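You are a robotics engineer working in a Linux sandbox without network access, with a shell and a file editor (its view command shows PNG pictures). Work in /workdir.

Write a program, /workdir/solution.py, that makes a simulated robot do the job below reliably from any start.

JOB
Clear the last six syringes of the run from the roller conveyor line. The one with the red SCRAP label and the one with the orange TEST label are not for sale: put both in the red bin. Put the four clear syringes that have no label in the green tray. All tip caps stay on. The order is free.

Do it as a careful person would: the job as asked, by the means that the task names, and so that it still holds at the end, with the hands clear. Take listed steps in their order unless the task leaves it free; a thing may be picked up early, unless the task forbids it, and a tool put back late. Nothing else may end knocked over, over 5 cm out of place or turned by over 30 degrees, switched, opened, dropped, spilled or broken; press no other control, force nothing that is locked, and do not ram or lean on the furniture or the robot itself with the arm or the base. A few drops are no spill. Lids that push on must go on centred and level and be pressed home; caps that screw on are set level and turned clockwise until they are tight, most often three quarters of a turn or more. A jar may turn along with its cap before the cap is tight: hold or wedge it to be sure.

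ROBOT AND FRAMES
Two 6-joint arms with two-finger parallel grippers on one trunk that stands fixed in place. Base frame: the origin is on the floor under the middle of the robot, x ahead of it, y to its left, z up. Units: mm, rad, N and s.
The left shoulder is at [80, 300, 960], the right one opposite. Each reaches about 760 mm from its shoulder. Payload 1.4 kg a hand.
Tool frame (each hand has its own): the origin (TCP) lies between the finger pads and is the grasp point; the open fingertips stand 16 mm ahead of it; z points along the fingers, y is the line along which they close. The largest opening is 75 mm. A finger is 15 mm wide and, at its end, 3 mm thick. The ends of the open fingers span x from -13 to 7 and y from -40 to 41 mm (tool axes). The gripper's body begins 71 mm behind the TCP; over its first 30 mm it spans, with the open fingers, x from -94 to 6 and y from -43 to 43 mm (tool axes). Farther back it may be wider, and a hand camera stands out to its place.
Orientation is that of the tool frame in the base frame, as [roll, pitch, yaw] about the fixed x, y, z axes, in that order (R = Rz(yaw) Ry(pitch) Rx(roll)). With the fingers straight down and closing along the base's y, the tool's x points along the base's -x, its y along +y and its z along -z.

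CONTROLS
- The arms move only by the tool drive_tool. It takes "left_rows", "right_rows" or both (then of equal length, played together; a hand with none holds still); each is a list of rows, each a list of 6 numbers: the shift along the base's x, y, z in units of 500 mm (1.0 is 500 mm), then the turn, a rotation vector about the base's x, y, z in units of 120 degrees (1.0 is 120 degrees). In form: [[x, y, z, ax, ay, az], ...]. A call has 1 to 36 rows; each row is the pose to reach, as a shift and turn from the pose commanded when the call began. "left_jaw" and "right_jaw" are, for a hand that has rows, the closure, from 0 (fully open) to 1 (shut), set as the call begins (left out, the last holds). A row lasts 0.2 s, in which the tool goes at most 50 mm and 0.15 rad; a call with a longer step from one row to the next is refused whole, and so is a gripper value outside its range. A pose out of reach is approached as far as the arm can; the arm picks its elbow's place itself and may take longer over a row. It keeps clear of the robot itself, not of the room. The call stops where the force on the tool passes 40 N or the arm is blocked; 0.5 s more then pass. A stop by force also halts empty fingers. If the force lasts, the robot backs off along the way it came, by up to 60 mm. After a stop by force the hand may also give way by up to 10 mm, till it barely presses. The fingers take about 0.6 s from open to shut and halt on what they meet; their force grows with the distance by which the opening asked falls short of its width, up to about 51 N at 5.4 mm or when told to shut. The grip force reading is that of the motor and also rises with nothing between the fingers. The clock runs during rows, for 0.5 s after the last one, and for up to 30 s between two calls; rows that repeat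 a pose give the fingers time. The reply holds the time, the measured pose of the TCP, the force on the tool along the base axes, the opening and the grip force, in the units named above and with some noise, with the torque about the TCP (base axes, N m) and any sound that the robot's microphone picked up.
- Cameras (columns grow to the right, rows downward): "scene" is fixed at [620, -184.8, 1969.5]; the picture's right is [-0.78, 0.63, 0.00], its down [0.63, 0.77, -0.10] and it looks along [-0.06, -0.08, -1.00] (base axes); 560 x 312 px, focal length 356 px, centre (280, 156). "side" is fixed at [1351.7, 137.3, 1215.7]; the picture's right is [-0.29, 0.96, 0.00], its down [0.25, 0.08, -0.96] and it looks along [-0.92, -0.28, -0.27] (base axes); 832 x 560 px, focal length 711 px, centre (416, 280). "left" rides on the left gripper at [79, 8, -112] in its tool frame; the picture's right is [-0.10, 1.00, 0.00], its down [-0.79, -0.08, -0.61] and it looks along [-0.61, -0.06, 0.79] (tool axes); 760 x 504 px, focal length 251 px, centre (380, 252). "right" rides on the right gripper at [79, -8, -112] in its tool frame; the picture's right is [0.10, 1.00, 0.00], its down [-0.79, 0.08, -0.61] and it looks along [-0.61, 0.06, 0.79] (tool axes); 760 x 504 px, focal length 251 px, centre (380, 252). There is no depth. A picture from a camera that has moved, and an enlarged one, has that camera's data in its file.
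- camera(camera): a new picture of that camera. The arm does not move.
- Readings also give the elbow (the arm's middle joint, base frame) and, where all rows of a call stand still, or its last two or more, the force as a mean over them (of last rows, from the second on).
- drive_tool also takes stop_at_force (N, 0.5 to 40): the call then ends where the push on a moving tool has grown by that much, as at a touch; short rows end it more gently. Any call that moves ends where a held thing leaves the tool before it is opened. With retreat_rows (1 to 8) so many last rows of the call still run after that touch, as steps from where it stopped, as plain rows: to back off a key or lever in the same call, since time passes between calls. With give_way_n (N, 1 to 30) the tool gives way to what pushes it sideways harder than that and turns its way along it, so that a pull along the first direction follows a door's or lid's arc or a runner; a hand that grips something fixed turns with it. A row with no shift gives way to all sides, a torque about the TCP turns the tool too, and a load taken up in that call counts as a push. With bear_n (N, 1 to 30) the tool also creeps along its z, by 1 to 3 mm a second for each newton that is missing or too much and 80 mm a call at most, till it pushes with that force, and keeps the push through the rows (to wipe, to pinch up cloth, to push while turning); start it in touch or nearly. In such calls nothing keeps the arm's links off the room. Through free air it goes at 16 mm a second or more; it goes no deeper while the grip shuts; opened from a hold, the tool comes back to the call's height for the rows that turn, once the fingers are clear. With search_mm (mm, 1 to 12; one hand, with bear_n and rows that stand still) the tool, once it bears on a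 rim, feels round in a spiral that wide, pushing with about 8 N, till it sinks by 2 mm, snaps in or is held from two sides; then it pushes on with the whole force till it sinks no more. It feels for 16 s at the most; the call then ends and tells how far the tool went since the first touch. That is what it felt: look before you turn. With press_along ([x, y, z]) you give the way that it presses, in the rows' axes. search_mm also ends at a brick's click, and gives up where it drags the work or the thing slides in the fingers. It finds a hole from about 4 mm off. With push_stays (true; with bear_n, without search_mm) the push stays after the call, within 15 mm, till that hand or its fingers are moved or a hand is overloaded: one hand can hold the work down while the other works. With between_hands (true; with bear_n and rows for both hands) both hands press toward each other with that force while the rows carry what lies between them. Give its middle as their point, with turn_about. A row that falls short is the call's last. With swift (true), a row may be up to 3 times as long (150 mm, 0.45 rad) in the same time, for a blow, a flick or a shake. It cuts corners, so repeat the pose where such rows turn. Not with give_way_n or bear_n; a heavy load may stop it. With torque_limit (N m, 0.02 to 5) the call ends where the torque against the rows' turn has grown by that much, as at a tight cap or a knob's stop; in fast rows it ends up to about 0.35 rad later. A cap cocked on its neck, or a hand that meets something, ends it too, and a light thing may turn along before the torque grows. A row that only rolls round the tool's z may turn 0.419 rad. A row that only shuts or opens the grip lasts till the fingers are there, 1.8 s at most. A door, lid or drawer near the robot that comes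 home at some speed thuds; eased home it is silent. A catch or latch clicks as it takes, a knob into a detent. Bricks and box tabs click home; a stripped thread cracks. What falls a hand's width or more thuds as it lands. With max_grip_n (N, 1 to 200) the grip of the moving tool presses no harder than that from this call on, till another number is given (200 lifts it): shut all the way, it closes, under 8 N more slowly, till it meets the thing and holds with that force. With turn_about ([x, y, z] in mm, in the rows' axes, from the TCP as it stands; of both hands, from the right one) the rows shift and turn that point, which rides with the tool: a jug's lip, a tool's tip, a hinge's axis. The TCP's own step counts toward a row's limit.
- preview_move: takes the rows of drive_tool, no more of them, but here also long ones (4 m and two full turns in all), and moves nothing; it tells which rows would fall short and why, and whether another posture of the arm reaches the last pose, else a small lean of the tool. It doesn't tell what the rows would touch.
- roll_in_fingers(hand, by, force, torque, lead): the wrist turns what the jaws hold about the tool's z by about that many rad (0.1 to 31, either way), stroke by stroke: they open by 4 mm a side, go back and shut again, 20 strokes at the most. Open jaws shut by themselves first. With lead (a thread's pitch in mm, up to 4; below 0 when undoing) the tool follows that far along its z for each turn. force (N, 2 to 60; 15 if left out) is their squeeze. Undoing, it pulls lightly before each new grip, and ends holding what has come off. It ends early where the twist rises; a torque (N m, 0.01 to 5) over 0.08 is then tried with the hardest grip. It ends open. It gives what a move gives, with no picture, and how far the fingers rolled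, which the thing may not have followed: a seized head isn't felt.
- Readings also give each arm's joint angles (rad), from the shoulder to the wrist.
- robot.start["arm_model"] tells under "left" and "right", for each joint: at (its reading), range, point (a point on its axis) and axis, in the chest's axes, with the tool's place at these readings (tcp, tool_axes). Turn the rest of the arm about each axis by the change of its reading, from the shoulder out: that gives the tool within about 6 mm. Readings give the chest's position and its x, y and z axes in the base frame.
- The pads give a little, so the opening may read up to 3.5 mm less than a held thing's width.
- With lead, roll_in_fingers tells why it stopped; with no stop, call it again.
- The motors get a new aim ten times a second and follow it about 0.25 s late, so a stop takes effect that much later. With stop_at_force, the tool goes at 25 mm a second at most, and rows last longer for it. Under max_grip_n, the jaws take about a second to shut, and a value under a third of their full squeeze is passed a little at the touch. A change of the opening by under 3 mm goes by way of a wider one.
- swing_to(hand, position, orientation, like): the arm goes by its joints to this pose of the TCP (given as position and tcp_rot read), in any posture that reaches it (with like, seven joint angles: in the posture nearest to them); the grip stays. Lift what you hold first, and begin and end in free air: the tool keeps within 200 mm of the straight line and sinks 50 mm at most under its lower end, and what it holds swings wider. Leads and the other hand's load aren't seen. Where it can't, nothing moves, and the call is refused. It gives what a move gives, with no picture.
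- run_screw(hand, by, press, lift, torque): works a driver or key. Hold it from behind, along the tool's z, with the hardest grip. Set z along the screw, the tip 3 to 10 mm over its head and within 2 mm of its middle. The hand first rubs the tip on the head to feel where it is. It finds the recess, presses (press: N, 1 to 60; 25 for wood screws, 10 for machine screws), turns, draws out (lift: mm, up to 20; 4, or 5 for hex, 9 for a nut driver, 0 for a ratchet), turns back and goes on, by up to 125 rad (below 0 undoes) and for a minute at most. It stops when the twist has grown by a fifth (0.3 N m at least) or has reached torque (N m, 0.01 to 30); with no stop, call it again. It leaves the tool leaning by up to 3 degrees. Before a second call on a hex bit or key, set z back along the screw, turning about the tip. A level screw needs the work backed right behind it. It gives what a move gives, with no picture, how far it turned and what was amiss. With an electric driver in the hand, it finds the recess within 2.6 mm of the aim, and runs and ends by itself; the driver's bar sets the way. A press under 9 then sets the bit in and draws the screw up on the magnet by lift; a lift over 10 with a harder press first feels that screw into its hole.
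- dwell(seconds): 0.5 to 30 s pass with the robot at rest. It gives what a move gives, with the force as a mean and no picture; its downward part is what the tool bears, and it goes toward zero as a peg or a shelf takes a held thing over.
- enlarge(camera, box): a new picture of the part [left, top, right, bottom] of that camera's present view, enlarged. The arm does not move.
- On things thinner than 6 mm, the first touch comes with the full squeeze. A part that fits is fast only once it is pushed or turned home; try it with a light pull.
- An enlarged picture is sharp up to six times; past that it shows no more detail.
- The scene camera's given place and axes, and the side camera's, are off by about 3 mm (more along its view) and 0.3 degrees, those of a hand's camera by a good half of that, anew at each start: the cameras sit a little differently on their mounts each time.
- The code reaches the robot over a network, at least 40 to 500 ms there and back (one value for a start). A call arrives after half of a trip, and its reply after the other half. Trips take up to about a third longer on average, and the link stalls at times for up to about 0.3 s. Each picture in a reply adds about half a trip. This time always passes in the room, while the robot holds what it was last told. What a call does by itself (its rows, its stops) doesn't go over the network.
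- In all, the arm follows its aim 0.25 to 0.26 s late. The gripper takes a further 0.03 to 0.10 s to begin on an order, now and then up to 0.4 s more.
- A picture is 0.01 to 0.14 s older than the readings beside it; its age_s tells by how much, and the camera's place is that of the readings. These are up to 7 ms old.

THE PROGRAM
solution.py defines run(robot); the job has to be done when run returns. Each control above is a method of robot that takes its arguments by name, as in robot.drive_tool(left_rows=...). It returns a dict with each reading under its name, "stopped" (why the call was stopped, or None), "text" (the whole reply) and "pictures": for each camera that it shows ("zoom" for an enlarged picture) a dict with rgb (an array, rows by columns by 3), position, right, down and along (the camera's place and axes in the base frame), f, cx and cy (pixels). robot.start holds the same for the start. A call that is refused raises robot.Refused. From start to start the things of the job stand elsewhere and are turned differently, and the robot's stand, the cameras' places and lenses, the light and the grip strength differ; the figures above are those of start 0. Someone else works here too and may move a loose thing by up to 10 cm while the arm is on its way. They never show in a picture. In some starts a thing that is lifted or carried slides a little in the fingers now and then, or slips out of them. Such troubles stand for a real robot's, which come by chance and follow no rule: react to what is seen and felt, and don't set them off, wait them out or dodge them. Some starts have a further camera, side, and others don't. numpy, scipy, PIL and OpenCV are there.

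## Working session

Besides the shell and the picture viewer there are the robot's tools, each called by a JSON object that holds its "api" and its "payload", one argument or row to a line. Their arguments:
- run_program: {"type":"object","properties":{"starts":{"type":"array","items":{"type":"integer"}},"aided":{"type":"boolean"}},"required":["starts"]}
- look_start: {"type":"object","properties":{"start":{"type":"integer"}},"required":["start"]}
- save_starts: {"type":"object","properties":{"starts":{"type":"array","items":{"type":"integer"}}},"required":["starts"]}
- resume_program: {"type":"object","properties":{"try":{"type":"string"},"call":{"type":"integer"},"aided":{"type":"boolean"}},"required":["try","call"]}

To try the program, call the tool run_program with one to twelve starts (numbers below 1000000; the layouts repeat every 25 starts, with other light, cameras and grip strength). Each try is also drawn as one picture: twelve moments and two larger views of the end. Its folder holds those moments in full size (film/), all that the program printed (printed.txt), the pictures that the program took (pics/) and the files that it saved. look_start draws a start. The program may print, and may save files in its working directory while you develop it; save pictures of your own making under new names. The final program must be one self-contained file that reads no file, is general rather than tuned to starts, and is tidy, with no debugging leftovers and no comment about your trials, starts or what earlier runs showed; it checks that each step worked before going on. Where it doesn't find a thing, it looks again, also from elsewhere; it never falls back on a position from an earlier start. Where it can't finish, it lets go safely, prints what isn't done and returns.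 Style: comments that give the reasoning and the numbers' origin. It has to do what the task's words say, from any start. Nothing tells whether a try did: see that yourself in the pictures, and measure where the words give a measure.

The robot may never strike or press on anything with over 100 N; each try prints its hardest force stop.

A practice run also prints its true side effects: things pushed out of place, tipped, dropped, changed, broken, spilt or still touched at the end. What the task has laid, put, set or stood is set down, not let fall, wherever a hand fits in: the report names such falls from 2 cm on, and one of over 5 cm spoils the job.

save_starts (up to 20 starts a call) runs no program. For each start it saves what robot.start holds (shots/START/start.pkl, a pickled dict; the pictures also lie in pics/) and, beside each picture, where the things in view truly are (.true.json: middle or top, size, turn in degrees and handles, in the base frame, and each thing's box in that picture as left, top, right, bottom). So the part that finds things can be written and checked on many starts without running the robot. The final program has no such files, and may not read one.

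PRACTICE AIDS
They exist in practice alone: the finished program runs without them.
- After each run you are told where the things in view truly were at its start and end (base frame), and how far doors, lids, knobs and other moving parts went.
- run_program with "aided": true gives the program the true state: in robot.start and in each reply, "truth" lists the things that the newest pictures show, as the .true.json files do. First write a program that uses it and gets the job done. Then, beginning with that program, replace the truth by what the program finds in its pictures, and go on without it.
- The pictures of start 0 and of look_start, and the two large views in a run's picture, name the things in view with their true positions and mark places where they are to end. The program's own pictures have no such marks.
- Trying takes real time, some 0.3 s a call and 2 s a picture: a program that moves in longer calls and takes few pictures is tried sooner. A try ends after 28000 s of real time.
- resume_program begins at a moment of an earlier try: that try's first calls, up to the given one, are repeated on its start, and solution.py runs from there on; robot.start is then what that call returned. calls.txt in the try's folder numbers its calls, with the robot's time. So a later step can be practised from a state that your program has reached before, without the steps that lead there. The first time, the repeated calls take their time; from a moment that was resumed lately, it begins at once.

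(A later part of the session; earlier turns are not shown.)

{"api": "run_program", "payload": {
  "starts": [436,437,438,439,440,441,442,443,444,445,446,447]
}}

```text
start 436: the program ran to its end; ended at 290 s after 204 calls; force stops 0; side effects: none; picture: runs/041_start436/film.png
truly, at the start (base frame, mm): syringe middle [471.0, -618.0, 890.0], turned 0.0 degrees; syringe tray middle [576.0, -397.0, 870.0], turned -81.0 degrees; syringe middle [344.0, -617.0, 890.0], turned 0.0 degrees; syringe middle [281.0, -616.0, 890.0], turned 0.0 degrees; syringe middle [217.0, -617.0, 890.0], turned 0.0 degrees; test syringe middle [408.0, -613.0, 890.0], turned 180.0 degrees; reject bin middle [533.0, -199.0, 897.0], turned 5.0 degrees; scrap syringe middle [154.0, -613.0, 890.0], turned 180.0 degrees; tip cap middle [153.0, -547.0, 890.0], turned 180.0 degrees; tip cap middle [217.0, -551.0, 891.0], turned 0.0 degrees; syringe plunger middle [154.0, -634.0, 890.0], slid to -0.0 (shut 0.0, open 66.0); syringe plunger middle [217.0, -638.0, 890.0], slid to 0.0 (shut 0.0, open 66.0); tip cap middle [281.0, -550.0, 891.0], turned 0.0 degrees; syringe plunger middle [281.0, -637.0, 890.0], slid to 0.0 (shut 0.0, open 66.0); roller chain middle [296.0, -610.0, 879.0], slid to -0.0 (shut -4.0, open 36.0); tip cap middle [344.0, -551.0, 891.0], turned 0.0 degrees
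truly, at the end (base frame, mm): syringe middle [588.0, -410.0, 875.0], turned 101.0 degrees; syringe tray middle [576.0, -398.0, 870.0], turned -81.0 degrees; syringe middle [580.0, -375.0, 875.0], turned 95.0 degrees; syringe middle [595.0, -441.0, 875.0], turned 91.0 degrees; syringe middle [578.0, -347.0, 875.0], turned 100.0 degrees; test syringe middle [560.0, -184.0, 875.0], turned 6.0 degrees; reject bin middle [533.0, -199.0, 897.0], turned 5.0 degrees; scrap syringe middle [533.0, -187.0, 875.0], turned 4.0 degrees; syringe plunger middle [531.0, -166.0, 876.0], slid to 0.0 (shut 0.0, open 66.0); syringe plunger middle [558.0, -163.0, 876.0], slid to -0.0 (shut 0.0, open 66.0); tip cap middle [538.0, -253.0, 872.0], turned 4.0 degrees; tip cap middle [566.0, -250.0, 872.0], turned 6.0 degrees; tip cap middle [513.0, -358.0, 872.0], turned 100.0 degrees; tip cap middle [515.0, -387.0, 872.0], turned 95.0 degrees
truly, parts that move: syringe plunger slides from 0 (shut) to 66 (open) mm: -0 at the start, -0 to -0 on the way, -0 at the end; roller chain slides from -4 (shut) to 36 (open) mm: -0 at the start, -0 to -0 on the way, -0 at the end; conveyor emergency stop slides from 0 (shut) to 8 (open) mm: 0 at the start, 0 to 0 on the way, 0 at the end; speed dial turns from 0 (shut) to 100 (open) degrees: 50 at the start, 50 to 50 on the way, 50 at the end
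Done: 4 of 4 syringes seen in the green tray.
Done: 2 of 2 syringes seen in the red bin.

start 437: the program ran to its end; ended at 327 s after 204 calls; force stops 0; side effects: none; picture: runs/041_start437/film.png
truly, at the start (base frame, mm): syringe middle [521.0, -568.0, 890.0], turned 0.0 degrees; syringe tray middle [628.0, -348.0, 872.0], turned -105.0 degrees; syringe middle [394.0, -567.0, 890.0], turned 0.0 degrees; syringe middle [331.0, -566.0, 890.0], turned 0.0 degrees; syringe middle [267.0, -567.0, 890.0], turned 0.0 degrees; test syringe middle [458.0, -563.0, 890.0], turned 180.0 degrees; reject bin middle [635.0, -175.0, 897.0], turned 90.0 degrees; scrap syringe middle [204.0, -563.0, 890.0], turned 180.0 degrees; syringe plunger middle [204.0, -584.0, 890.0], slid to -0.0 (shut 0.0, open 66.0); tip cap middle [203.0, -497.0, 890.0], turned 180.0 degrees; tip cap middle [267.0, -501.0, 891.0], turned 0.0 degrees; syringe plunger middle [267.0, -588.0, 890.0], slid to 0.0 (shut 0.0, open 66.0); tip cap middle [331.0, -500.0, 891.0], turned 0.0 degrees; syringe plunger middle [331.0, -587.0, 890.0], slid to 0.0 (shut 0.0, open 66.0); roller chain middle [346.0, -560.0, 879.0], slid to -0.0 (shut -4.0, open 36.0); tip cap middle [394.0, -501.0, 891.0], turned 0.0 degrees
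truly, at the end (base frame, mm): syringe middle [639.0, -328.0, 876.0], turned 77.0 degrees; syringe tray middle [628.0, -348.0, 872.0], turned -105.0 degrees; syringe middle [633.0, -362.0, 877.0], turned 71.0 degrees; syringe middle [624.0, -394.0, 877.0], turned 73.0 degrees; syringe middle [650.0, -303.0, 875.0], turned 77.0 degrees; test syringe middle [643.0, -147.0, 875.0], turned -83.0 degrees; reject bin middle [635.0, -175.0, 897.0], turned 90.0 degrees; scrap syringe middle [648.0, -180.0, 875.0], turned -103.0 degrees; tip cap middle [577.0, -144.0, 872.0], turned -83.0 degrees; tip cap middle [584.0, -165.0, 872.0], turned -103.0 degrees; tip cap middle [587.0, -285.0, 873.0], turned 77.0 degrees; tip cap middle [575.0, -312.0, 873.0], turned 77.0 degrees
truly, parts that move: syringe plunger slides from 0 (shut) to 66 (open) mm: -0 at the start, -0 to -0 on the way, -0 at the end; roller chain slides from -4 (shut) to 36 (open) mm: -0 at the start, -0 to -0 on the way, -0 at the end; speed dial turns from 0 (shut) to 100 (open) degrees: 50 at the start, 50 to 50 on the way, 50 at the end; conveyor emergency stop slides from 0 (shut) to 8 (open) mm: 0 at the start, 0 to 0 on the way, 0 at the end
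Done: 4 of 4 syringes seen in the green tray.
Done: 2 of 2 syringes seen in the red bin.

start 438: the program ran to its end; ended at 369 s after 253 calls; force stops 0; side effects: none; picture: runs/041_start438/film.png
truly, at the start (base frame, mm): syringe middle [770.0, -316.0, 890.0], turned 45.0 degrees; syringe tray middle [659.0, -92.0, 870.0], turned 135.0 degrees; syringe middle [680.0, -405.0, 890.0], turned 45.0 degrees; syringe middle [634.0, -450.0, 890.0], turned 45.0 degrees; syringe middle [589.0, -495.0, 890.0], turned 45.0 degrees; test syringe middle [722.0, -357.0, 890.0], turned -135.0 degrees; reject bin middle [497.0, 47.0, 897.0], turned -145.0 degrees; scrap syringe middle [542.0, -537.0, 890.0], turned -135.0 degrees; sponge middle [530.0, 219.0, 876.0]; tip cap middle [543.0, -448.0, 891.0], turned 45.0 degrees; tip cap middle [495.0, -490.0, 890.0], turned -135.0 degrees; tip cap middle [587.0, -403.0, 891.0], turned 45.0 degrees; tip cap middle [633.0, -359.0, 891.0], turned 45.0 degrees; tip cap middle [675.0, -311.0, 890.0], turned -135.0 degrees; roller chain middle [641.0, -434.0, 879.0], slid to -0.0 (shut -4.0, open 36.0); syringe plunger middle [604.0, -510.0, 890.0], slid to 0.0 (shut 0.0, open 66.0)
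truly, at the end (base frame, mm): syringe middle [702.0, -121.0, 875.0], turned 117.0 degrees; syringe tray middle [657.0, -90.0, 870.0], turned 134.0 degrees; syringe middle [655.0, -74.0, 875.0], turned 133.0 degrees; syringe middle [677.0, -93.0, 875.0], turned 130.0 degrees; syringe middle [633.0, -48.0, 875.0], turned 136.0 degrees; test syringe middle [491.0, 56.0, 875.0], turned 34.0 degrees; reject bin middle [496.0, 46.0, 897.0], turned -145.0 degrees; scrap syringe middle [514.0, 74.0, 875.0], turned 33.0 degrees; sponge middle [530.0, 219.0, 876.0]; syringe plunger middle [502.0, 92.0, 876.0], slid to -0.0 (shut 0.0, open 66.0); syringe plunger middle [480.0, 73.0, 876.0], slid to 0.0 (shut 0.0, open 66.0); tip cap middle [551.0, 20.0, 872.0], turned 33.0 degrees; tip cap middle [527.0, 0.0, 872.0], turned 34.0 degrees; kitchen scale middle [746.0, 350.0, 869.0], turned 135.0 degrees; kitchen scale tare button middle [768.0, 450.0, 879.0], slid to -0.0 (shut 0.0, open 2.0); tip cap middle [585.0, -93.0, 872.0], turned 136.0 degrees
truly, parts that move: roller chain slides from -4 (shut) to 36 (open) mm: -0 at the start, -0 to -0 on the way, -0 at the end; syringe plunger slides from 0 (shut) to 66 (open) mm: 0 at the start, 0 to 0 on the way, 0 at the end; kitchen scale tare button slides from 0 (shut) to 2 (open) mm: -0 at the start, -0 to -0 on the way, -0 at the end; conveyor emergency stop slides from 0 (shut) to 8 (open) mm: 0 at the start, 0 to 0 on the way, 0 at the end
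Done: 4 of 4 syringes seen in the green tray.
Done: 2 of 2 syringes seen in the red bin.

start 439: the program ran to its end; ended at 327 s after 230 calls; force stops 0; side effects: none; picture: runs/041_start439/film.png
truly, at the start (base frame, mm): syringe middle [521.0, -568.0, 890.0], turned 0.0 degrees; syringe tray middle [606.0, -355.0, 870.0], turned -85.0 degrees; syringe middle [394.0, -567.0, 890.0], turned 0.0 degrees; syringe middle [331.0, -566.0, 890.0], turned 0.0 degrees; syringe middle [267.0, -567.0, 890.0], turned 0.0 degrees; test syringe middle [458.0, -563.0, 890.0], turned 180.0 degrees; reject bin middle [605.0, -140.0, 897.0], turned -179.0 degrees; scrap syringe middle [204.0, -563.0, 890.0], turned 180.0 degrees; syringe plunger middle [204.0, -584.0, 890.0], slid to -0.0 (shut 0.0, open 66.0); tip cap middle [203.0, -497.0, 890.0], turned 180.0 degrees; tip cap middle [267.0, -501.0, 891.0], turned 0.0 degrees; syringe plunger middle [267.0, -588.0, 890.0], slid to 0.0 (shut 0.0, open 66.0); tip cap middle [331.0, -500.0, 891.0], turned 0.0 degrees; syringe plunger middle [331.0, -587.0, 890.0], slid to 0.0 (shut 0.0, open 66.0); roller chain middle [346.0, -560.0, 879.0], slid to -0.0 (shut -4.0, open 36.0); tip cap middle [394.0, -501.0, 891.0], turned 0.0 degrees
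truly, at the end (base frame, mm): syringe middle [619.0, -364.0, 875.0], turned 97.0 degrees; syringe tray middle [606.0, -353.0, 870.0], turned -85.0 degrees; syringe middle [614.0, -335.0, 875.0], turned 94.0 degrees; syringe middle [621.0, -398.0, 875.0], turned 93.0 degrees; syringe middle [611.0, -302.0, 875.0], turned 97.0 degrees; test syringe middle [636.0, -122.0, 875.0], turned -1.0 degrees; reject bin middle [605.0, -140.0, 897.0], turned -179.0 degrees; scrap syringe middle [616.0, -150.0, 875.0], turned -179.0 degrees; tip cap middle [546.0, -308.0, 872.0], turned 97.0 degrees; tip cap middle [616.0, -84.0, 872.0], turned -179.0 degrees; syringe plunger middle [616.0, -171.0, 876.0], slid to 0.0 (shut 0.0, open 66.0); tip cap middle [549.0, -343.0, 872.0], turned 94.0 degrees
truly, parts that move: syringe plunger slides from 0 (shut) to 66 (open) mm: -0 at the start, -0 to -0 on the way, 0 at the end; roller chain slides from -4 (shut) to 36 (open) mm: -0 at the start, -0 to -0 on the way, -0 at the end; conveyor emergency stop slides from 0 (shut) to 8 (open) mm: 0 at the start, 0 to 0 on the way, 0 at the end; speed dial turns from 0 (shut) to 100 (open) degrees: 50 at the start, 50 to 50 on the way, 50 at the end
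Backing off, since the red bin does not look as expected.
Done: 4 of 4 syringes seen in the green tray.
Done: 2 of 2 syringes seen in the red bin.

start 440: the program ran to its end; ended at 311 s after 202 calls; force stops 0; side effects: none; picture: runs/041_start440/film.png
truly, at the start (base frame, mm): syringe middle [471.0, -568.0, 890.0], turned 0.0 degrees; syringe tray middle [575.0, -343.0, 870.0], turned 103.0 degrees; syringe middle [344.0, -567.0, 890.0], turned 0.0 degrees; syringe middle [281.0, -566.0, 890.0], turned 0.0 degrees; syringe middle [217.0, -567.0, 890.0], turned 0.0 degrees; test syringe middle [408.0, -563.0, 890.0], turned 180.0 degrees; reject bin middle [572.0, -168.0, 897.0], turned -96.0 degrees; scrap syringe middle [154.0, -563.0, 890.0], turned 180.0 degrees; tip cap middle [153.0, -497.0, 890.0], turned 180.0 degrees; syringe plunger middle [154.0, -584.0, 890.0], slid to -0.0 (shut 0.0, open 66.0); tip cap middle [217.0, -501.0, 891.0], turned 0.0 degrees; syringe plunger middle [217.0, -588.0, 890.0], slid to 0.0 (shut 0.0, open 66.0); tip cap middle [281.0, -500.0, 891.0], turned 0.0 degrees; syringe plunger middle [281.0, -587.0, 890.0], slid to 0.0 (shut 0.0, open 66.0); roller chain middle [296.0, -560.0, 879.0], slid to -0.0 (shut -4.0, open 36.0); tip cap middle [344.0, -501.0, 891.0], turned 0.0 degrees
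truly, at the end (base frame, mm): syringe middle [589.0, -354.0, 875.0], turned 105.0 degrees; syringe tray middle [575.0, -343.0, 870.0], turned 103.0 degrees; syringe middle [579.0, -323.0, 875.0], turned 102.0 degrees; syringe middle [573.0, -290.0, 875.0], turned 99.0 degrees; syringe middle [595.0, -385.0, 875.0], turned 105.0 degrees; test syringe middle [592.0, -137.0, 875.0], turned -94.0 degrees; reject bin middle [572.0, -167.0, 897.0], turned -96.0 degrees; scrap syringe middle [587.0, -179.0, 875.0], turned -94.0 degrees; tip cap middle [521.0, -175.0, 872.0], turned -94.0 degrees; tip cap middle [527.0, -131.0, 872.0], turned -94.0 degrees; tip cap middle [509.0, -305.0, 872.0], turned 99.0 degrees; tip cap middle [515.0, -339.0, 872.0], turned 102.0 degrees; syringe plunger middle [608.0, -181.0, 876.0], slid to -0.0 (shut 0.0, open 66.0); syringe plunger middle [613.0, -140.0, 876.0], slid to -0.0 (shut 0.0, open 66.0); tip cap middle [525.0, -371.0, 872.0], turned 105.0 degrees; sponge middle [680.0, -20.0, 876.0]
truly, parts that move: syringe plunger slides from 0 (shut) to 66 (open) mm: -0 at the start, -0 to -0 on the way, -0 at the end; roller chain slides from -4 (shut) to 36 (open) mm: -0 at the start, -0 to -0 on the way, -0 at the end; speed dial turns from 0 (shut) to 100 (open) degrees: 50 at the start, 50 to 50 on the way, 50 at the end; conveyor emergency stop slides from 0 (shut) to 8 (open) mm: 0 at the start, 0 to 0 on the way, 0 at the end
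Done: 4 of 4 syringes seen in the green tray.
Done: 2 of 2 syringes seen in the red bin.

start 441: the program ran to its end; ended at 343 s after 202 calls; force stops 0; side effects: none; picture: runs/041_start441/film.png
truly, at the start (base frame, mm): syringe middle [471.0, -568.0, 890.0], turned 0.0 degrees; syringe tray middle [585.0, -330.0, 870.0], turned 90.0 degrees; syringe middle [344.0, -567.0, 890.0], turned 0.0 degrees; syringe middle [281.0, -566.0, 890.0], turned 0.0 degrees; syringe middle [217.0, -567.0, 890.0], turned 0.0 degrees; test syringe middle [408.0, -563.0, 890.0], turned 180.0 degrees; reject bin middle [553.0, -171.0, 897.0], turned 89.0 degrees; scrap syringe middle [154.0, -563.0, 890.0], turned 180.0 degrees; tip cap middle [153.0, -497.0, 890.0], turned 180.0 degrees; syringe plunger middle [154.0, -584.0, 890.0], slid to -0.0 (shut 0.0, open 66.0); tip cap middle [217.0, -501.0, 891.0], turned 0.0 degrees; syringe plunger middle [217.0, -588.0, 890.0], slid to 0.0 (shut 0.0, open 66.0); tip cap middle [281.0, -500.0, 891.0], turned 0.0 degrees; syringe plunger middle [281.0, -587.0, 890.0], slid to 0.0 (shut 0.0, open 66.0); roller chain middle [296.0, -560.0, 879.0], slid to -0.0 (shut -4.0, open 36.0); tip cap middle [344.0, -501.0, 891.0], turned 0.0 degrees
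truly, at the end (base frame, mm): syringe middle [594.0, -342.0, 875.0], turned 92.0 degrees; syringe tray middle [585.0, -330.0, 870.0], turned 90.0 degrees; syringe middle [595.0, -310.0, 875.0], turned 85.0 degrees; syringe middle [593.0, -280.0, 875.0], turned 88.0 degrees; syringe middle [594.0, -375.0, 875.0], turned 91.0 degrees; test syringe middle [568.0, -149.0, 875.0], turned -90.0 degrees; reject bin middle [553.0, -171.0, 897.0], turned 89.0 degrees; scrap syringe middle [567.0, -182.0, 875.0], turned -94.0 degrees; tip cap middle [502.0, -146.0, 872.0], turned -90.0 degrees; tip cap middle [501.0, -177.0, 872.0], turned -94.0 degrees; tip cap middle [527.0, -280.0, 872.0], turned 88.0 degrees; tip cap middle [529.0, -310.0, 872.0], turned 85.0 degrees; syringe plunger middle [589.0, -150.0, 876.0], slid to -0.0 (shut 0.0, open 66.0); syringe plunger middle [588.0, -183.0, 876.0], slid to -0.0 (shut 0.0, open 66.0); tip cap middle [528.0, -344.0, 872.0], turned 92.0 degrees; sponge middle [680.0, -20.0, 876.0]
truly, parts that move: syringe plunger slides from 0 (shut) to 66 (open) mm: -0 at the start, -0 to -0 on the way, -0 at the end; roller chain slides from -4 (shut) to 36 (open) mm: -0 at the start, -0 to -0 on the way, -0 at the end; conveyor emergency stop slides from 0 (shut) to 8 (open) mm: 0 at the start, 0 to 0 on the way, 0 at the end; speed dial turns from 0 (shut) to 100 (open) degrees: 50 at the start, 50 to 50 on the way, 50 at the end
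Done: 4 of 4 syringes seen in the green tray.
Done: 2 of 2 syringes seen in the red bin.

start 442: the program ran to its end; ended at 291 s after 209 calls; force stops 0; side effects: none; picture: runs/041_start442/film.png
truly, at the start (base frame, mm): syringe middle [521.0, -568.0, 890.0], turned 0.0 degrees; syringe tray middle [640.0, -359.0, 870.0], turned 88.0 degrees; syringe middle [394.0, -567.0, 890.0], turned 0.0 degrees; syringe middle [331.0, -566.0, 890.0], turned 0.0 degrees; syringe middle [267.0, -567.0, 890.0], turned 0.0 degrees; test syringe middle [458.0, -563.0, 890.0], turned 180.0 degrees; reject bin middle [635.0, -175.0, 897.0], turned 90.0 degrees; scrap syringe middle [204.0, -563.0, 890.0], turned 180.0 degrees; syringe plunger middle [204.0, -584.0, 890.0], slid to -0.0 (shut 0.0, open 66.0); tip cap middle [203.0, -497.0, 890.0], turned 180.0 degrees; tip cap middle [267.0, -501.0, 891.0], turned 0.0 degrees; syringe plunger middle [267.0, -588.0, 890.0], slid to 0.0 (shut 0.0, open 66.0); tip cap middle [331.0, -500.0, 891.0], turned 0.0 degrees; syringe plunger middle [331.0, -587.0, 890.0], slid to 0.0 (shut 0.0, open 66.0); roller chain middle [346.0, -560.0, 879.0], slid to -0.0 (shut -4.0, open 36.0); tip cap middle [394.0, -501.0, 891.0], turned 0.0 degrees
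truly, at the end (base frame, mm): syringe middle [649.0, -377.0, 875.0], turned 90.0 degrees; syringe tray middle [640.0, -359.0, 870.0], turned 88.0 degrees; syringe middle [647.0, -410.0, 875.0], turned 82.0 degrees; syringe middle [652.0, -310.0, 875.0], turned 85.0 degrees; syringe middle [652.0, -338.0, 875.0], turned 88.0 degrees; test syringe middle [647.0, -152.0, 875.0], turned -85.0 degrees; reject bin middle [635.0, -175.0, 897.0], turned 90.0 degrees; scrap syringe middle [647.0, -199.0, 875.0], turned -84.0 degrees; tip cap middle [581.0, -157.0, 872.0], turned -85.0 degrees; tip cap middle [581.0, -207.0, 872.0], turned -84.0 degrees; tip cap middle [586.0, -306.0, 872.0], turned 85.0 degrees
truly, parts that move: syringe plunger slides from 0 (shut) to 66 (open) mm: -0 at the start, -0 to -0 on the way, -0 at the end; roller chain slides from -4 (shut) to 36 (open) mm: -0 at the start, -0 to -0 on the way, -0 at the end; conveyor emergency stop slides from 0 (shut) to 8 (open) mm: 0 at the start, 0 to 0 on the way, 0 at the end; speed dial turns from 0 (shut) to 100 (open) degrees: 50 at the start, 50 to 50 on the way, 50 at the end
Done: 4 of 4 syringes seen in the green tray.
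Done: 2 of 2 syringes seen in the red bin.

start 443: the program ran to its end; ended at 283 s after 207 calls; force stops 0; side effects: none; picture: runs/041_start443/film.png
truly, at the start (base frame, mm): syringe middle [521.0, -568.0, 890.0], turned 0.0 degrees; syringe tray middle [616.0, -362.0, 872.0], turned 80.0 degrees; syringe middle [394.0, -567.0, 890.0], turned 0.0 degrees; syringe middle [331.0, -566.0, 890.0], turned 0.0 degrees; syringe middle [267.0, -567.0, 890.0], turned 0.0 degrees; test syringe middle [458.0, -563.0, 890.0], turned 180.0 degrees; reject bin middle [635.0, -175.0, 897.0], turned 90.0 degrees; scrap syringe middle [204.0, -563.0, 890.0], turned 180.0 degrees; syringe plunger middle [204.0, -584.0, 890.0], slid to -0.0 (shut 0.0, open 66.0); tip cap middle [203.0, -497.0, 890.0], turned 180.0 degrees; syringe plunger middle [267.0, -588.0, 890.0], slid to 0.0 (shut 0.0, open 66.0); tip cap middle [267.0, -501.0, 891.0], turned 0.0 degrees; syringe plunger middle [331.0, -587.0, 890.0], slid to 0.0 (shut 0.0, open 66.0); tip cap middle [331.0, -500.0, 891.0], turned 0.0 degrees; roller chain middle [346.0, -560.0, 879.0], slid to -0.0 (shut -4.0, open 36.0); syringe plunger middle [394.0, -588.0, 890.0], slid to -0.0 (shut 0.0, open 66.0)
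truly, at the end (base frame, mm): syringe middle [629.0, -339.0, 876.0], turned 81.0 degrees; syringe tray middle [617.0, -359.0, 872.0], turned 81.0 degrees; syringe middle [623.0, -372.0, 877.0], turned 77.0 degrees; syringe middle [618.0, -404.0, 878.0], turned 75.0 degrees; syringe middle [640.0, -310.0, 875.0], turned 81.0 degrees; test syringe middle [656.0, -145.0, 875.0], turned -85.0 degrees; reject bin middle [635.0, -175.0, 897.0], turned 90.0 degrees; scrap syringe middle [652.0, -179.0, 875.0], turned -104.0 degrees; tip cap middle [588.0, -163.0, 872.0], turned -104.0 degrees; tip cap middle [590.0, -148.0, 872.0], turned -85.0 degrees; tip cap middle [575.0, -300.0, 873.0], turned 81.0 degrees; tip cap middle [564.0, -328.0, 873.0], turned 81.0 degrees
truly, parts that move: syringe plunger slides from 0 (shut) to 66 (open) mm: -0 at the start, -0 to -0 on the way, -0 at the end; roller chain slides from -4 (shut) to 36 (open) mm: -0 at the start, -0 to -0 on the way, -0 at the end; speed dial turns from 0 (shut) to 100 (open) degrees: 50 at the start, 50 to 50 on the way, 50 at the end; conveyor emergency stop slides from 0 (shut) to 8 (open) mm: 0 at the start, 0 to 0 on the way, 0 at the end
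Done: 4 of 4 syringes seen in the green tray.
Done: 2 of 2 syringes seen in the red bin.

start 444: the program ran to its end; ended at 327 s after 208 calls; force stops 0; side effects: none; picture: runs/041_start444/film.png
truly, at the start (base frame, mm): syringe middle [521.0, -568.0, 890.0], turned 0.0 degrees; syringe tray middle [633.0, -363.0, 870.0], turned -90.0 degrees; syringe middle [394.0, -567.0, 890.0], turned 0.0 degrees; syringe middle [331.0, -566.0, 890.0], turned 0.0 degrees; syringe middle [267.0, -567.0, 890.0], turned 0.0 degrees; test syringe middle [458.0, -563.0, 890.0], turned 180.0 degrees; reject bin middle [616.0, -176.0, 897.0], turned -83.0 degrees; scrap syringe middle [204.0, -563.0, 890.0], turned 180.0 degrees; tip cap middle [203.0, -497.0, 890.0], turned 180.0 degrees; syringe plunger middle [204.0, -584.0, 890.0], slid to -0.0 (shut 0.0, open 66.0); tip cap middle [267.0, -501.0, 891.0], turned 0.0 degrees; syringe plunger middle [267.0, -588.0, 890.0], slid to 0.0 (shut 0.0, open 66.0); tip cap middle [331.0, -500.0, 891.0], turned 0.0 degrees; syringe plunger middle [331.0, -587.0, 890.0], slid to 0.0 (shut 0.0, open 66.0); roller chain middle [346.0, -560.0, 879.0], slid to -0.0 (shut -4.0, open 36.0); tip cap middle [394.0, -501.0, 891.0], turned 0.0 degrees
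truly, at the end (base frame, mm): syringe middle [643.0, -376.0, 875.0], turned 93.0 degrees; syringe tray middle [633.0, -363.0, 870.0], turned -90.0 degrees; syringe middle [646.0, -411.0, 875.0], turned 88.0 degrees; syringe middle [645.0, -313.0, 875.0], turned 87.0 degrees; syringe middle [643.0, -341.0, 875.0], turned 92.0 degrees; test syringe middle [632.0, -146.0, 875.0], turned -78.0 degrees; reject bin middle [616.0, -176.0, 897.0], turned -83.0 degrees; scrap syringe middle [631.0, -198.0, 875.0], turned -82.0 degrees; tip cap middle [566.0, -150.0, 872.0], turned -78.0 degrees; tip cap middle [565.0, -207.0, 872.0], turned -82.0 degrees; tip cap middle [579.0, -313.0, 872.0], turned 87.0 degrees
truly, parts that move: syringe plunger slides from 0 (shut) to 66 (open) mm: -0 at the start, -0 to -0 on the way, 0 at the end; roller chain slides from -4 (shut) to 36 (open) mm: -0 at the start, -0 to -0 on the way, -0 at the end; speed dial turns from 0 (shut) to 100 (open) degrees: 50 at the start, 50 to 50 on the way, 50 at the end; conveyor emergency stop slides from 0 (shut) to 8 (open) mm: 0 at the start, 0 to 0 on the way, 0 at the end
Done: 4 of 4 syringes seen in the green tray.
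Done: 2 of 2 syringes seen in the red bin.

start 445: the program ran to its end; ended at 358 s after 195 calls; force stops 0; side effects: none; picture: runs/041_start445/film.png
truly, at the start (base frame, mm): syringe middle [521.0, -568.0, 890.0], turned 0.0 degrees; syringe tray middle [625.0, -343.0, 870.0], turned 179.0 degrees; syringe middle [394.0, -567.0, 890.0], turned 0.0 degrees; syringe middle [331.0, -566.0, 890.0], turned 0.0 degrees; syringe middle [267.0, -567.0, 890.0], turned 0.0 degrees; test syringe middle [458.0, -563.0, 890.0], turned 180.0 degrees; reject bin middle [635.0, -175.0, 897.0], turned 90.0 degrees; scrap syringe middle [204.0, -563.0, 890.0], turned 180.0 degrees; tip cap middle [203.0, -497.0, 890.0], turned 180.0 degrees; syringe plunger middle [204.0, -584.0, 890.0], slid to -0.0 (shut 0.0, open 66.0); tip cap middle [267.0, -501.0, 891.0], turned 0.0 degrees; syringe plunger middle [267.0, -588.0, 890.0], slid to 0.0 (shut 0.0, open 66.0); tip cap middle [331.0, -500.0, 891.0], turned 0.0 degrees; syringe plunger middle [331.0, -587.0, 890.0], slid to 0.0 (shut 0.0, open 66.0); roller chain middle [346.0, -560.0, 879.0], slid to -0.0 (shut -4.0, open 36.0); tip cap middle [394.0, -501.0, 891.0], turned 0.0 degrees
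truly, at the end (base frame, mm): syringe middle [574.0, -331.0, 875.0], turned 179.0 degrees; syringe tray middle [625.0, -343.0, 870.0], turned 179.0 degrees; syringe middle [609.0, -349.0, 875.0], turned -1.0 degrees; syringe middle [640.0, -351.0, 875.0], turned -3.0 degrees; syringe middle [670.0, -336.0, 875.0], turned 177.0 degrees; test syringe middle [646.0, -152.0, 875.0], turned -89.0 degrees; reject bin middle [635.0, -175.0, 897.0], turned 90.0 degrees; scrap syringe middle [645.0, -196.0, 875.0], turned -90.0 degrees; tip cap middle [580.0, -150.0, 872.0], turned -89.0 degrees; tip cap middle [579.0, -196.0, 872.0], turned -90.0 degrees; syringe plunger middle [574.0, -310.0, 876.0], slid to -0.0 (shut 0.0, open 66.0)
truly, parts that move: syringe plunger slides from 0 (shut) to 66 (open) mm: -0 at the start, -0 to -0 on the way, -0 at the end; roller chain slides from -4 (shut) to 36 (open) mm: -0 at the start, -0 to -0 on the way, -0 at the end; conveyor emergency stop slides from 0 (shut) to 8 (open) mm: 0 at the start, 0 to 0 on the way, 0 at the end; speed dial turns from 0 (shut) to 100 (open) degrees: 50 at the start, 50 to 50 on the way, 50 at the end
Done: 4 of 4 syringes seen in the green tray.
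Done: 2 of 2 syringes seen in the red bin.

start 446: the program ran to its end; ended at 285 s after 200 calls; force stops 0; side effects: none; picture: runs/041_start446/film.png
truly, at the start (base frame, mm): syringe middle [521.0, -568.0, 890.0], turned 0.0 degrees; syringe tray middle [620.0, -344.0, 870.0], turned 88.0 degrees; syringe middle [394.0, -567.0, 890.0], turned 0.0 degrees; syringe middle [331.0, -566.0, 890.0], turned 0.0 degrees; syringe middle [267.0, -567.0, 890.0], turned 0.0 degrees; test syringe middle [458.0, -563.0, 890.0], turned 180.0 degrees; reject bin middle [656.0, -164.0, 897.0], turned 91.0 degrees; scrap syringe middle [204.0, -563.0, 890.0], turned 180.0 degrees; tip cap middle [203.0, -497.0, 890.0], turned 180.0 degrees; syringe plunger middle [204.0, -584.0, 890.0], slid to -0.0 (shut 0.0, open 66.0); tip cap middle [267.0, -501.0, 891.0], turned 0.0 degrees; syringe plunger middle [267.0, -588.0, 890.0], slid to 0.0 (shut 0.0, open 66.0); tip cap middle [331.0, -500.0, 891.0], turned 0.0 degrees; syringe plunger middle [331.0, -587.0, 890.0], slid to 0.0 (shut 0.0, open 66.0); roller chain middle [346.0, -560.0, 879.0], slid to -0.0 (shut -4.0, open 36.0); tip cap middle [394.0, -501.0, 891.0], turned 0.0 degrees
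truly, at the end (base frame, mm): syringe middle [630.0, -359.0, 875.0], turned 90.0 degrees; syringe tray middle [620.0, -344.0, 870.0], turned 88.0 degrees; syringe middle [633.0, -326.0, 875.0], turned 86.0 degrees; syringe middle [633.0, -292.0, 875.0], turned 82.0 degrees; syringe middle [626.0, -389.0, 875.0], turned 90.0 degrees; test syringe middle [671.0, -143.0, 875.0], turned -85.0 degrees; reject bin middle [656.0, -164.0, 897.0], turned 91.0 degrees; scrap syringe middle [668.0, -176.0, 875.0], turned -105.0 degrees; tip cap middle [605.0, -139.0, 872.0], turned -85.0 degrees; tip cap middle [604.0, -158.0, 872.0], turned -105.0 degrees; tip cap middle [567.0, -293.0, 872.0], turned 82.0 degrees; tip cap middle [567.0, -325.0, 872.0], turned 86.0 degrees; tip cap middle [564.0, -358.0, 872.0], turned 90.0 degrees
truly, parts that move: syringe plunger slides from 0 (shut) to 66 (open) mm: -0 at the start, -0 to -0 on the way, 0 at the end; roller chain slides from -4 (shut) to 36 (open) mm: -0 at the start, -0 to -0 on the way, -0 at the end; conveyor emergency stop slides from 0 (shut) to 8 (open) mm: 0 at the start, 0 to 0 on the way, 0 at the end; speed dial turns from 0 (shut) to 100 (open) degrees: 50 at the start, 50 to 50 on the way, 50 at the end
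Done: 4 of 4 syringes seen in the green tray.
Done: 2 of 2 syringes seen in the red bin.

start 447: the program ran to its end; ended at 308 s after 197 calls; force stops 0; side effects: none; picture: runs/041_start447/film.png
truly, at the start (base frame, mm): syringe middle [521.0, -568.0, 890.0], turned 0.0 degrees; syringe tray middle [600.0, -331.0, 870.0], turned -168.0 degrees; syringe middle [394.0, -567.0, 890.0], turned 0.0 degrees; syringe middle [331.0, -566.0, 890.0], turned 0.0 degrees; syringe middle [267.0, -567.0, 890.0], turned 0.0 degrees; test syringe middle [458.0, -563.0, 890.0], turned 180.0 degrees; reject bin middle [586.0, -118.0, 897.0], turned -175.0 degrees; scrap syringe middle [204.0, -563.0, 890.0], turned 180.0 degrees; tip cap middle [203.0, -497.0, 890.0], turned 180.0 degrees; syringe plunger middle [204.0, -584.0, 890.0], slid to -0.0 (shut 0.0, open 66.0); tip cap middle [267.0, -501.0, 891.0], turned 0.0 degrees; syringe plunger middle [267.0, -588.0, 890.0], slid to 0.0 (shut 0.0, open 66.0); tip cap middle [331.0, -500.0, 891.0], turned 0.0 degrees; syringe plunger middle [331.0, -587.0, 890.0], slid to 0.0 (shut 0.0, open 66.0); roller chain middle [346.0, -560.0, 879.0], slid to -0.0 (shut -4.0, open 36.0); tip cap middle [394.0, -501.0, 891.0], turned 0.0 degrees
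truly, at the end (base frame, mm): syringe middle [556.0, -352.0, 875.0], turned 15.0 degrees; syringe tray middle [600.0, -331.0, 870.0], turned -168.0 degrees; syringe middle [613.0, -335.0, 875.0], turned 10.0 degrees; syringe middle [586.0, -322.0, 875.0], turned -174.0 degrees; syringe middle [650.0, -330.0, 875.0], turned 18.0 degrees; test syringe middle [622.0, -102.0, 875.0], turned 6.0 degrees; reject bin middle [586.0, -118.0, 897.0], turned -175.0 degrees; scrap syringe middle [604.0, -133.0, 875.0], turned -178.0 degrees; tip cap middle [541.0, -287.0, 872.0], turned 15.0 degrees; tip cap middle [596.0, -67.0, 872.0], turned -178.0 degrees; syringe plunger middle [607.0, -153.0, 876.0], slid to 0.0 (shut 0.0, open 66.0); syringe plunger middle [620.0, -81.0, 876.0], slid to -0.0 (shut 0.0, open 66.0); syringe plunger middle [582.0, -301.0, 876.0], slid to 0.0 (shut 0.0, open 66.0); tip cap middle [627.0, -168.0, 872.0], turned 7.0 degrees; tip cap middle [602.0, -270.0, 872.0], turned 10.0 degrees
truly, parts that move: syringe plunger slides from 0 (shut) to 66 (open) mm: -0 at the start, -0 to -0 on the way, 0 at the end; roller chain slides from -4 (shut) to 36 (open) mm: -0 at the start, -0 to -0 on the way, -0 at the end; conveyor emergency stop slides from 0 (shut) to 8 (open) mm: 0 at the start, 0 to 0 on the way, 0 at the end; speed dial turns from 0 (shut) to 100 (open) degrees: 50 at the start, 50 to 50 on the way, 50 at the end
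Done: 4 of 4 syringes seen in the green tray.
Done: 2 of 2 syringes seen in the red bin.
```

```bash
cd /workdir && md5sum solution.py old/final_e.py && wc -l solution.py && awk 'length>120' solution.py | wc -l && grep -n -i -E "DEV|note\(|pickle|open\(|truth" solution.py | head; ls; ls -d */ | head -30
```

```text
c7b3e148d5bfe06c6aae0c6323d02225  solution.py
c7b3e148d5bfe06c6aae0c6323d02225  old/final_e.py
1740 solution.py
0
503:    """The ways in which a model may be off, as one standard deviation each: shifts in mm and
564:            # The search covers 2.5 standard deviations for all but the most mobile edges.
calls.py
calls2.py
dev.py
dev_aided.py
dl.py
dv.py
e1.py
e2.py
e3.py
e4.py
e4s.py
ed.py
fits.py
fric.py
fric2.py
held.py
kin.py
lib.py
loads.py
mk.sh
mosaic.py
nn.sh
nudge.py
old
pics
reach.py
replay.py
rj.py
runs
shots
solution.py
src
start0
sv.py
t1.py
t2.py
t3.py
t4.py
t5.py
t6.py
t7.py
t8.py
t9.py
t_414.py
t_425.py
t_all.py
t_band.py
t_bare.py
t_bin.py
t_box.py
t_cast.py
t_conv.py
t_down.py
t_far.py
t_fb.py
t_fing.py
t_fit.py
t_joint.py
t_lead.py
t_light.py
t_load.py
t_load2.py
t_load3.py
t_miss.py
t_park.py
t_pics.py
t_plan.py
t_press.py
t_reach.py
t_reg.py
t_shift.py
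t_spot.py
t_state.py
t_survey.py
t_true.py
t_vis.py
tidy1.py
tk.py
truth.py
tv.py
view
x_cap.py
x_deep.py
x_drop.py
x_move.py
x_resume.py
x_two.py
x_wedge.py
old/
pics/
runs/
shots/
src/
start0/
view/
```

```bash
cd /workdir && ls runs | tail -5 && ls runs/041* | head -30 && ls runs/041*/*439* | head -30; cat runs/041*/*439*/printed.txt
```

```text
041_start443
041_start444
041_start445
041_start446
041_start447
runs/041_start436:
calls.txt
film
film.png
pics
printed.txt
solution.py

runs/041_start437:
calls.txt
film
film.png
pics
printed.txt
solution.py

runs/041_start438:
calls.txt
film
film.png
pics
printed.txt
solution.py

runs/041_start439:
calls.txt
film
film.png
pics
printed.txtls: cannot access 'runs/041*/*439*': No such file or directory
cat: 'runs/041*/*439*/printed.txt': No such file or directory
```

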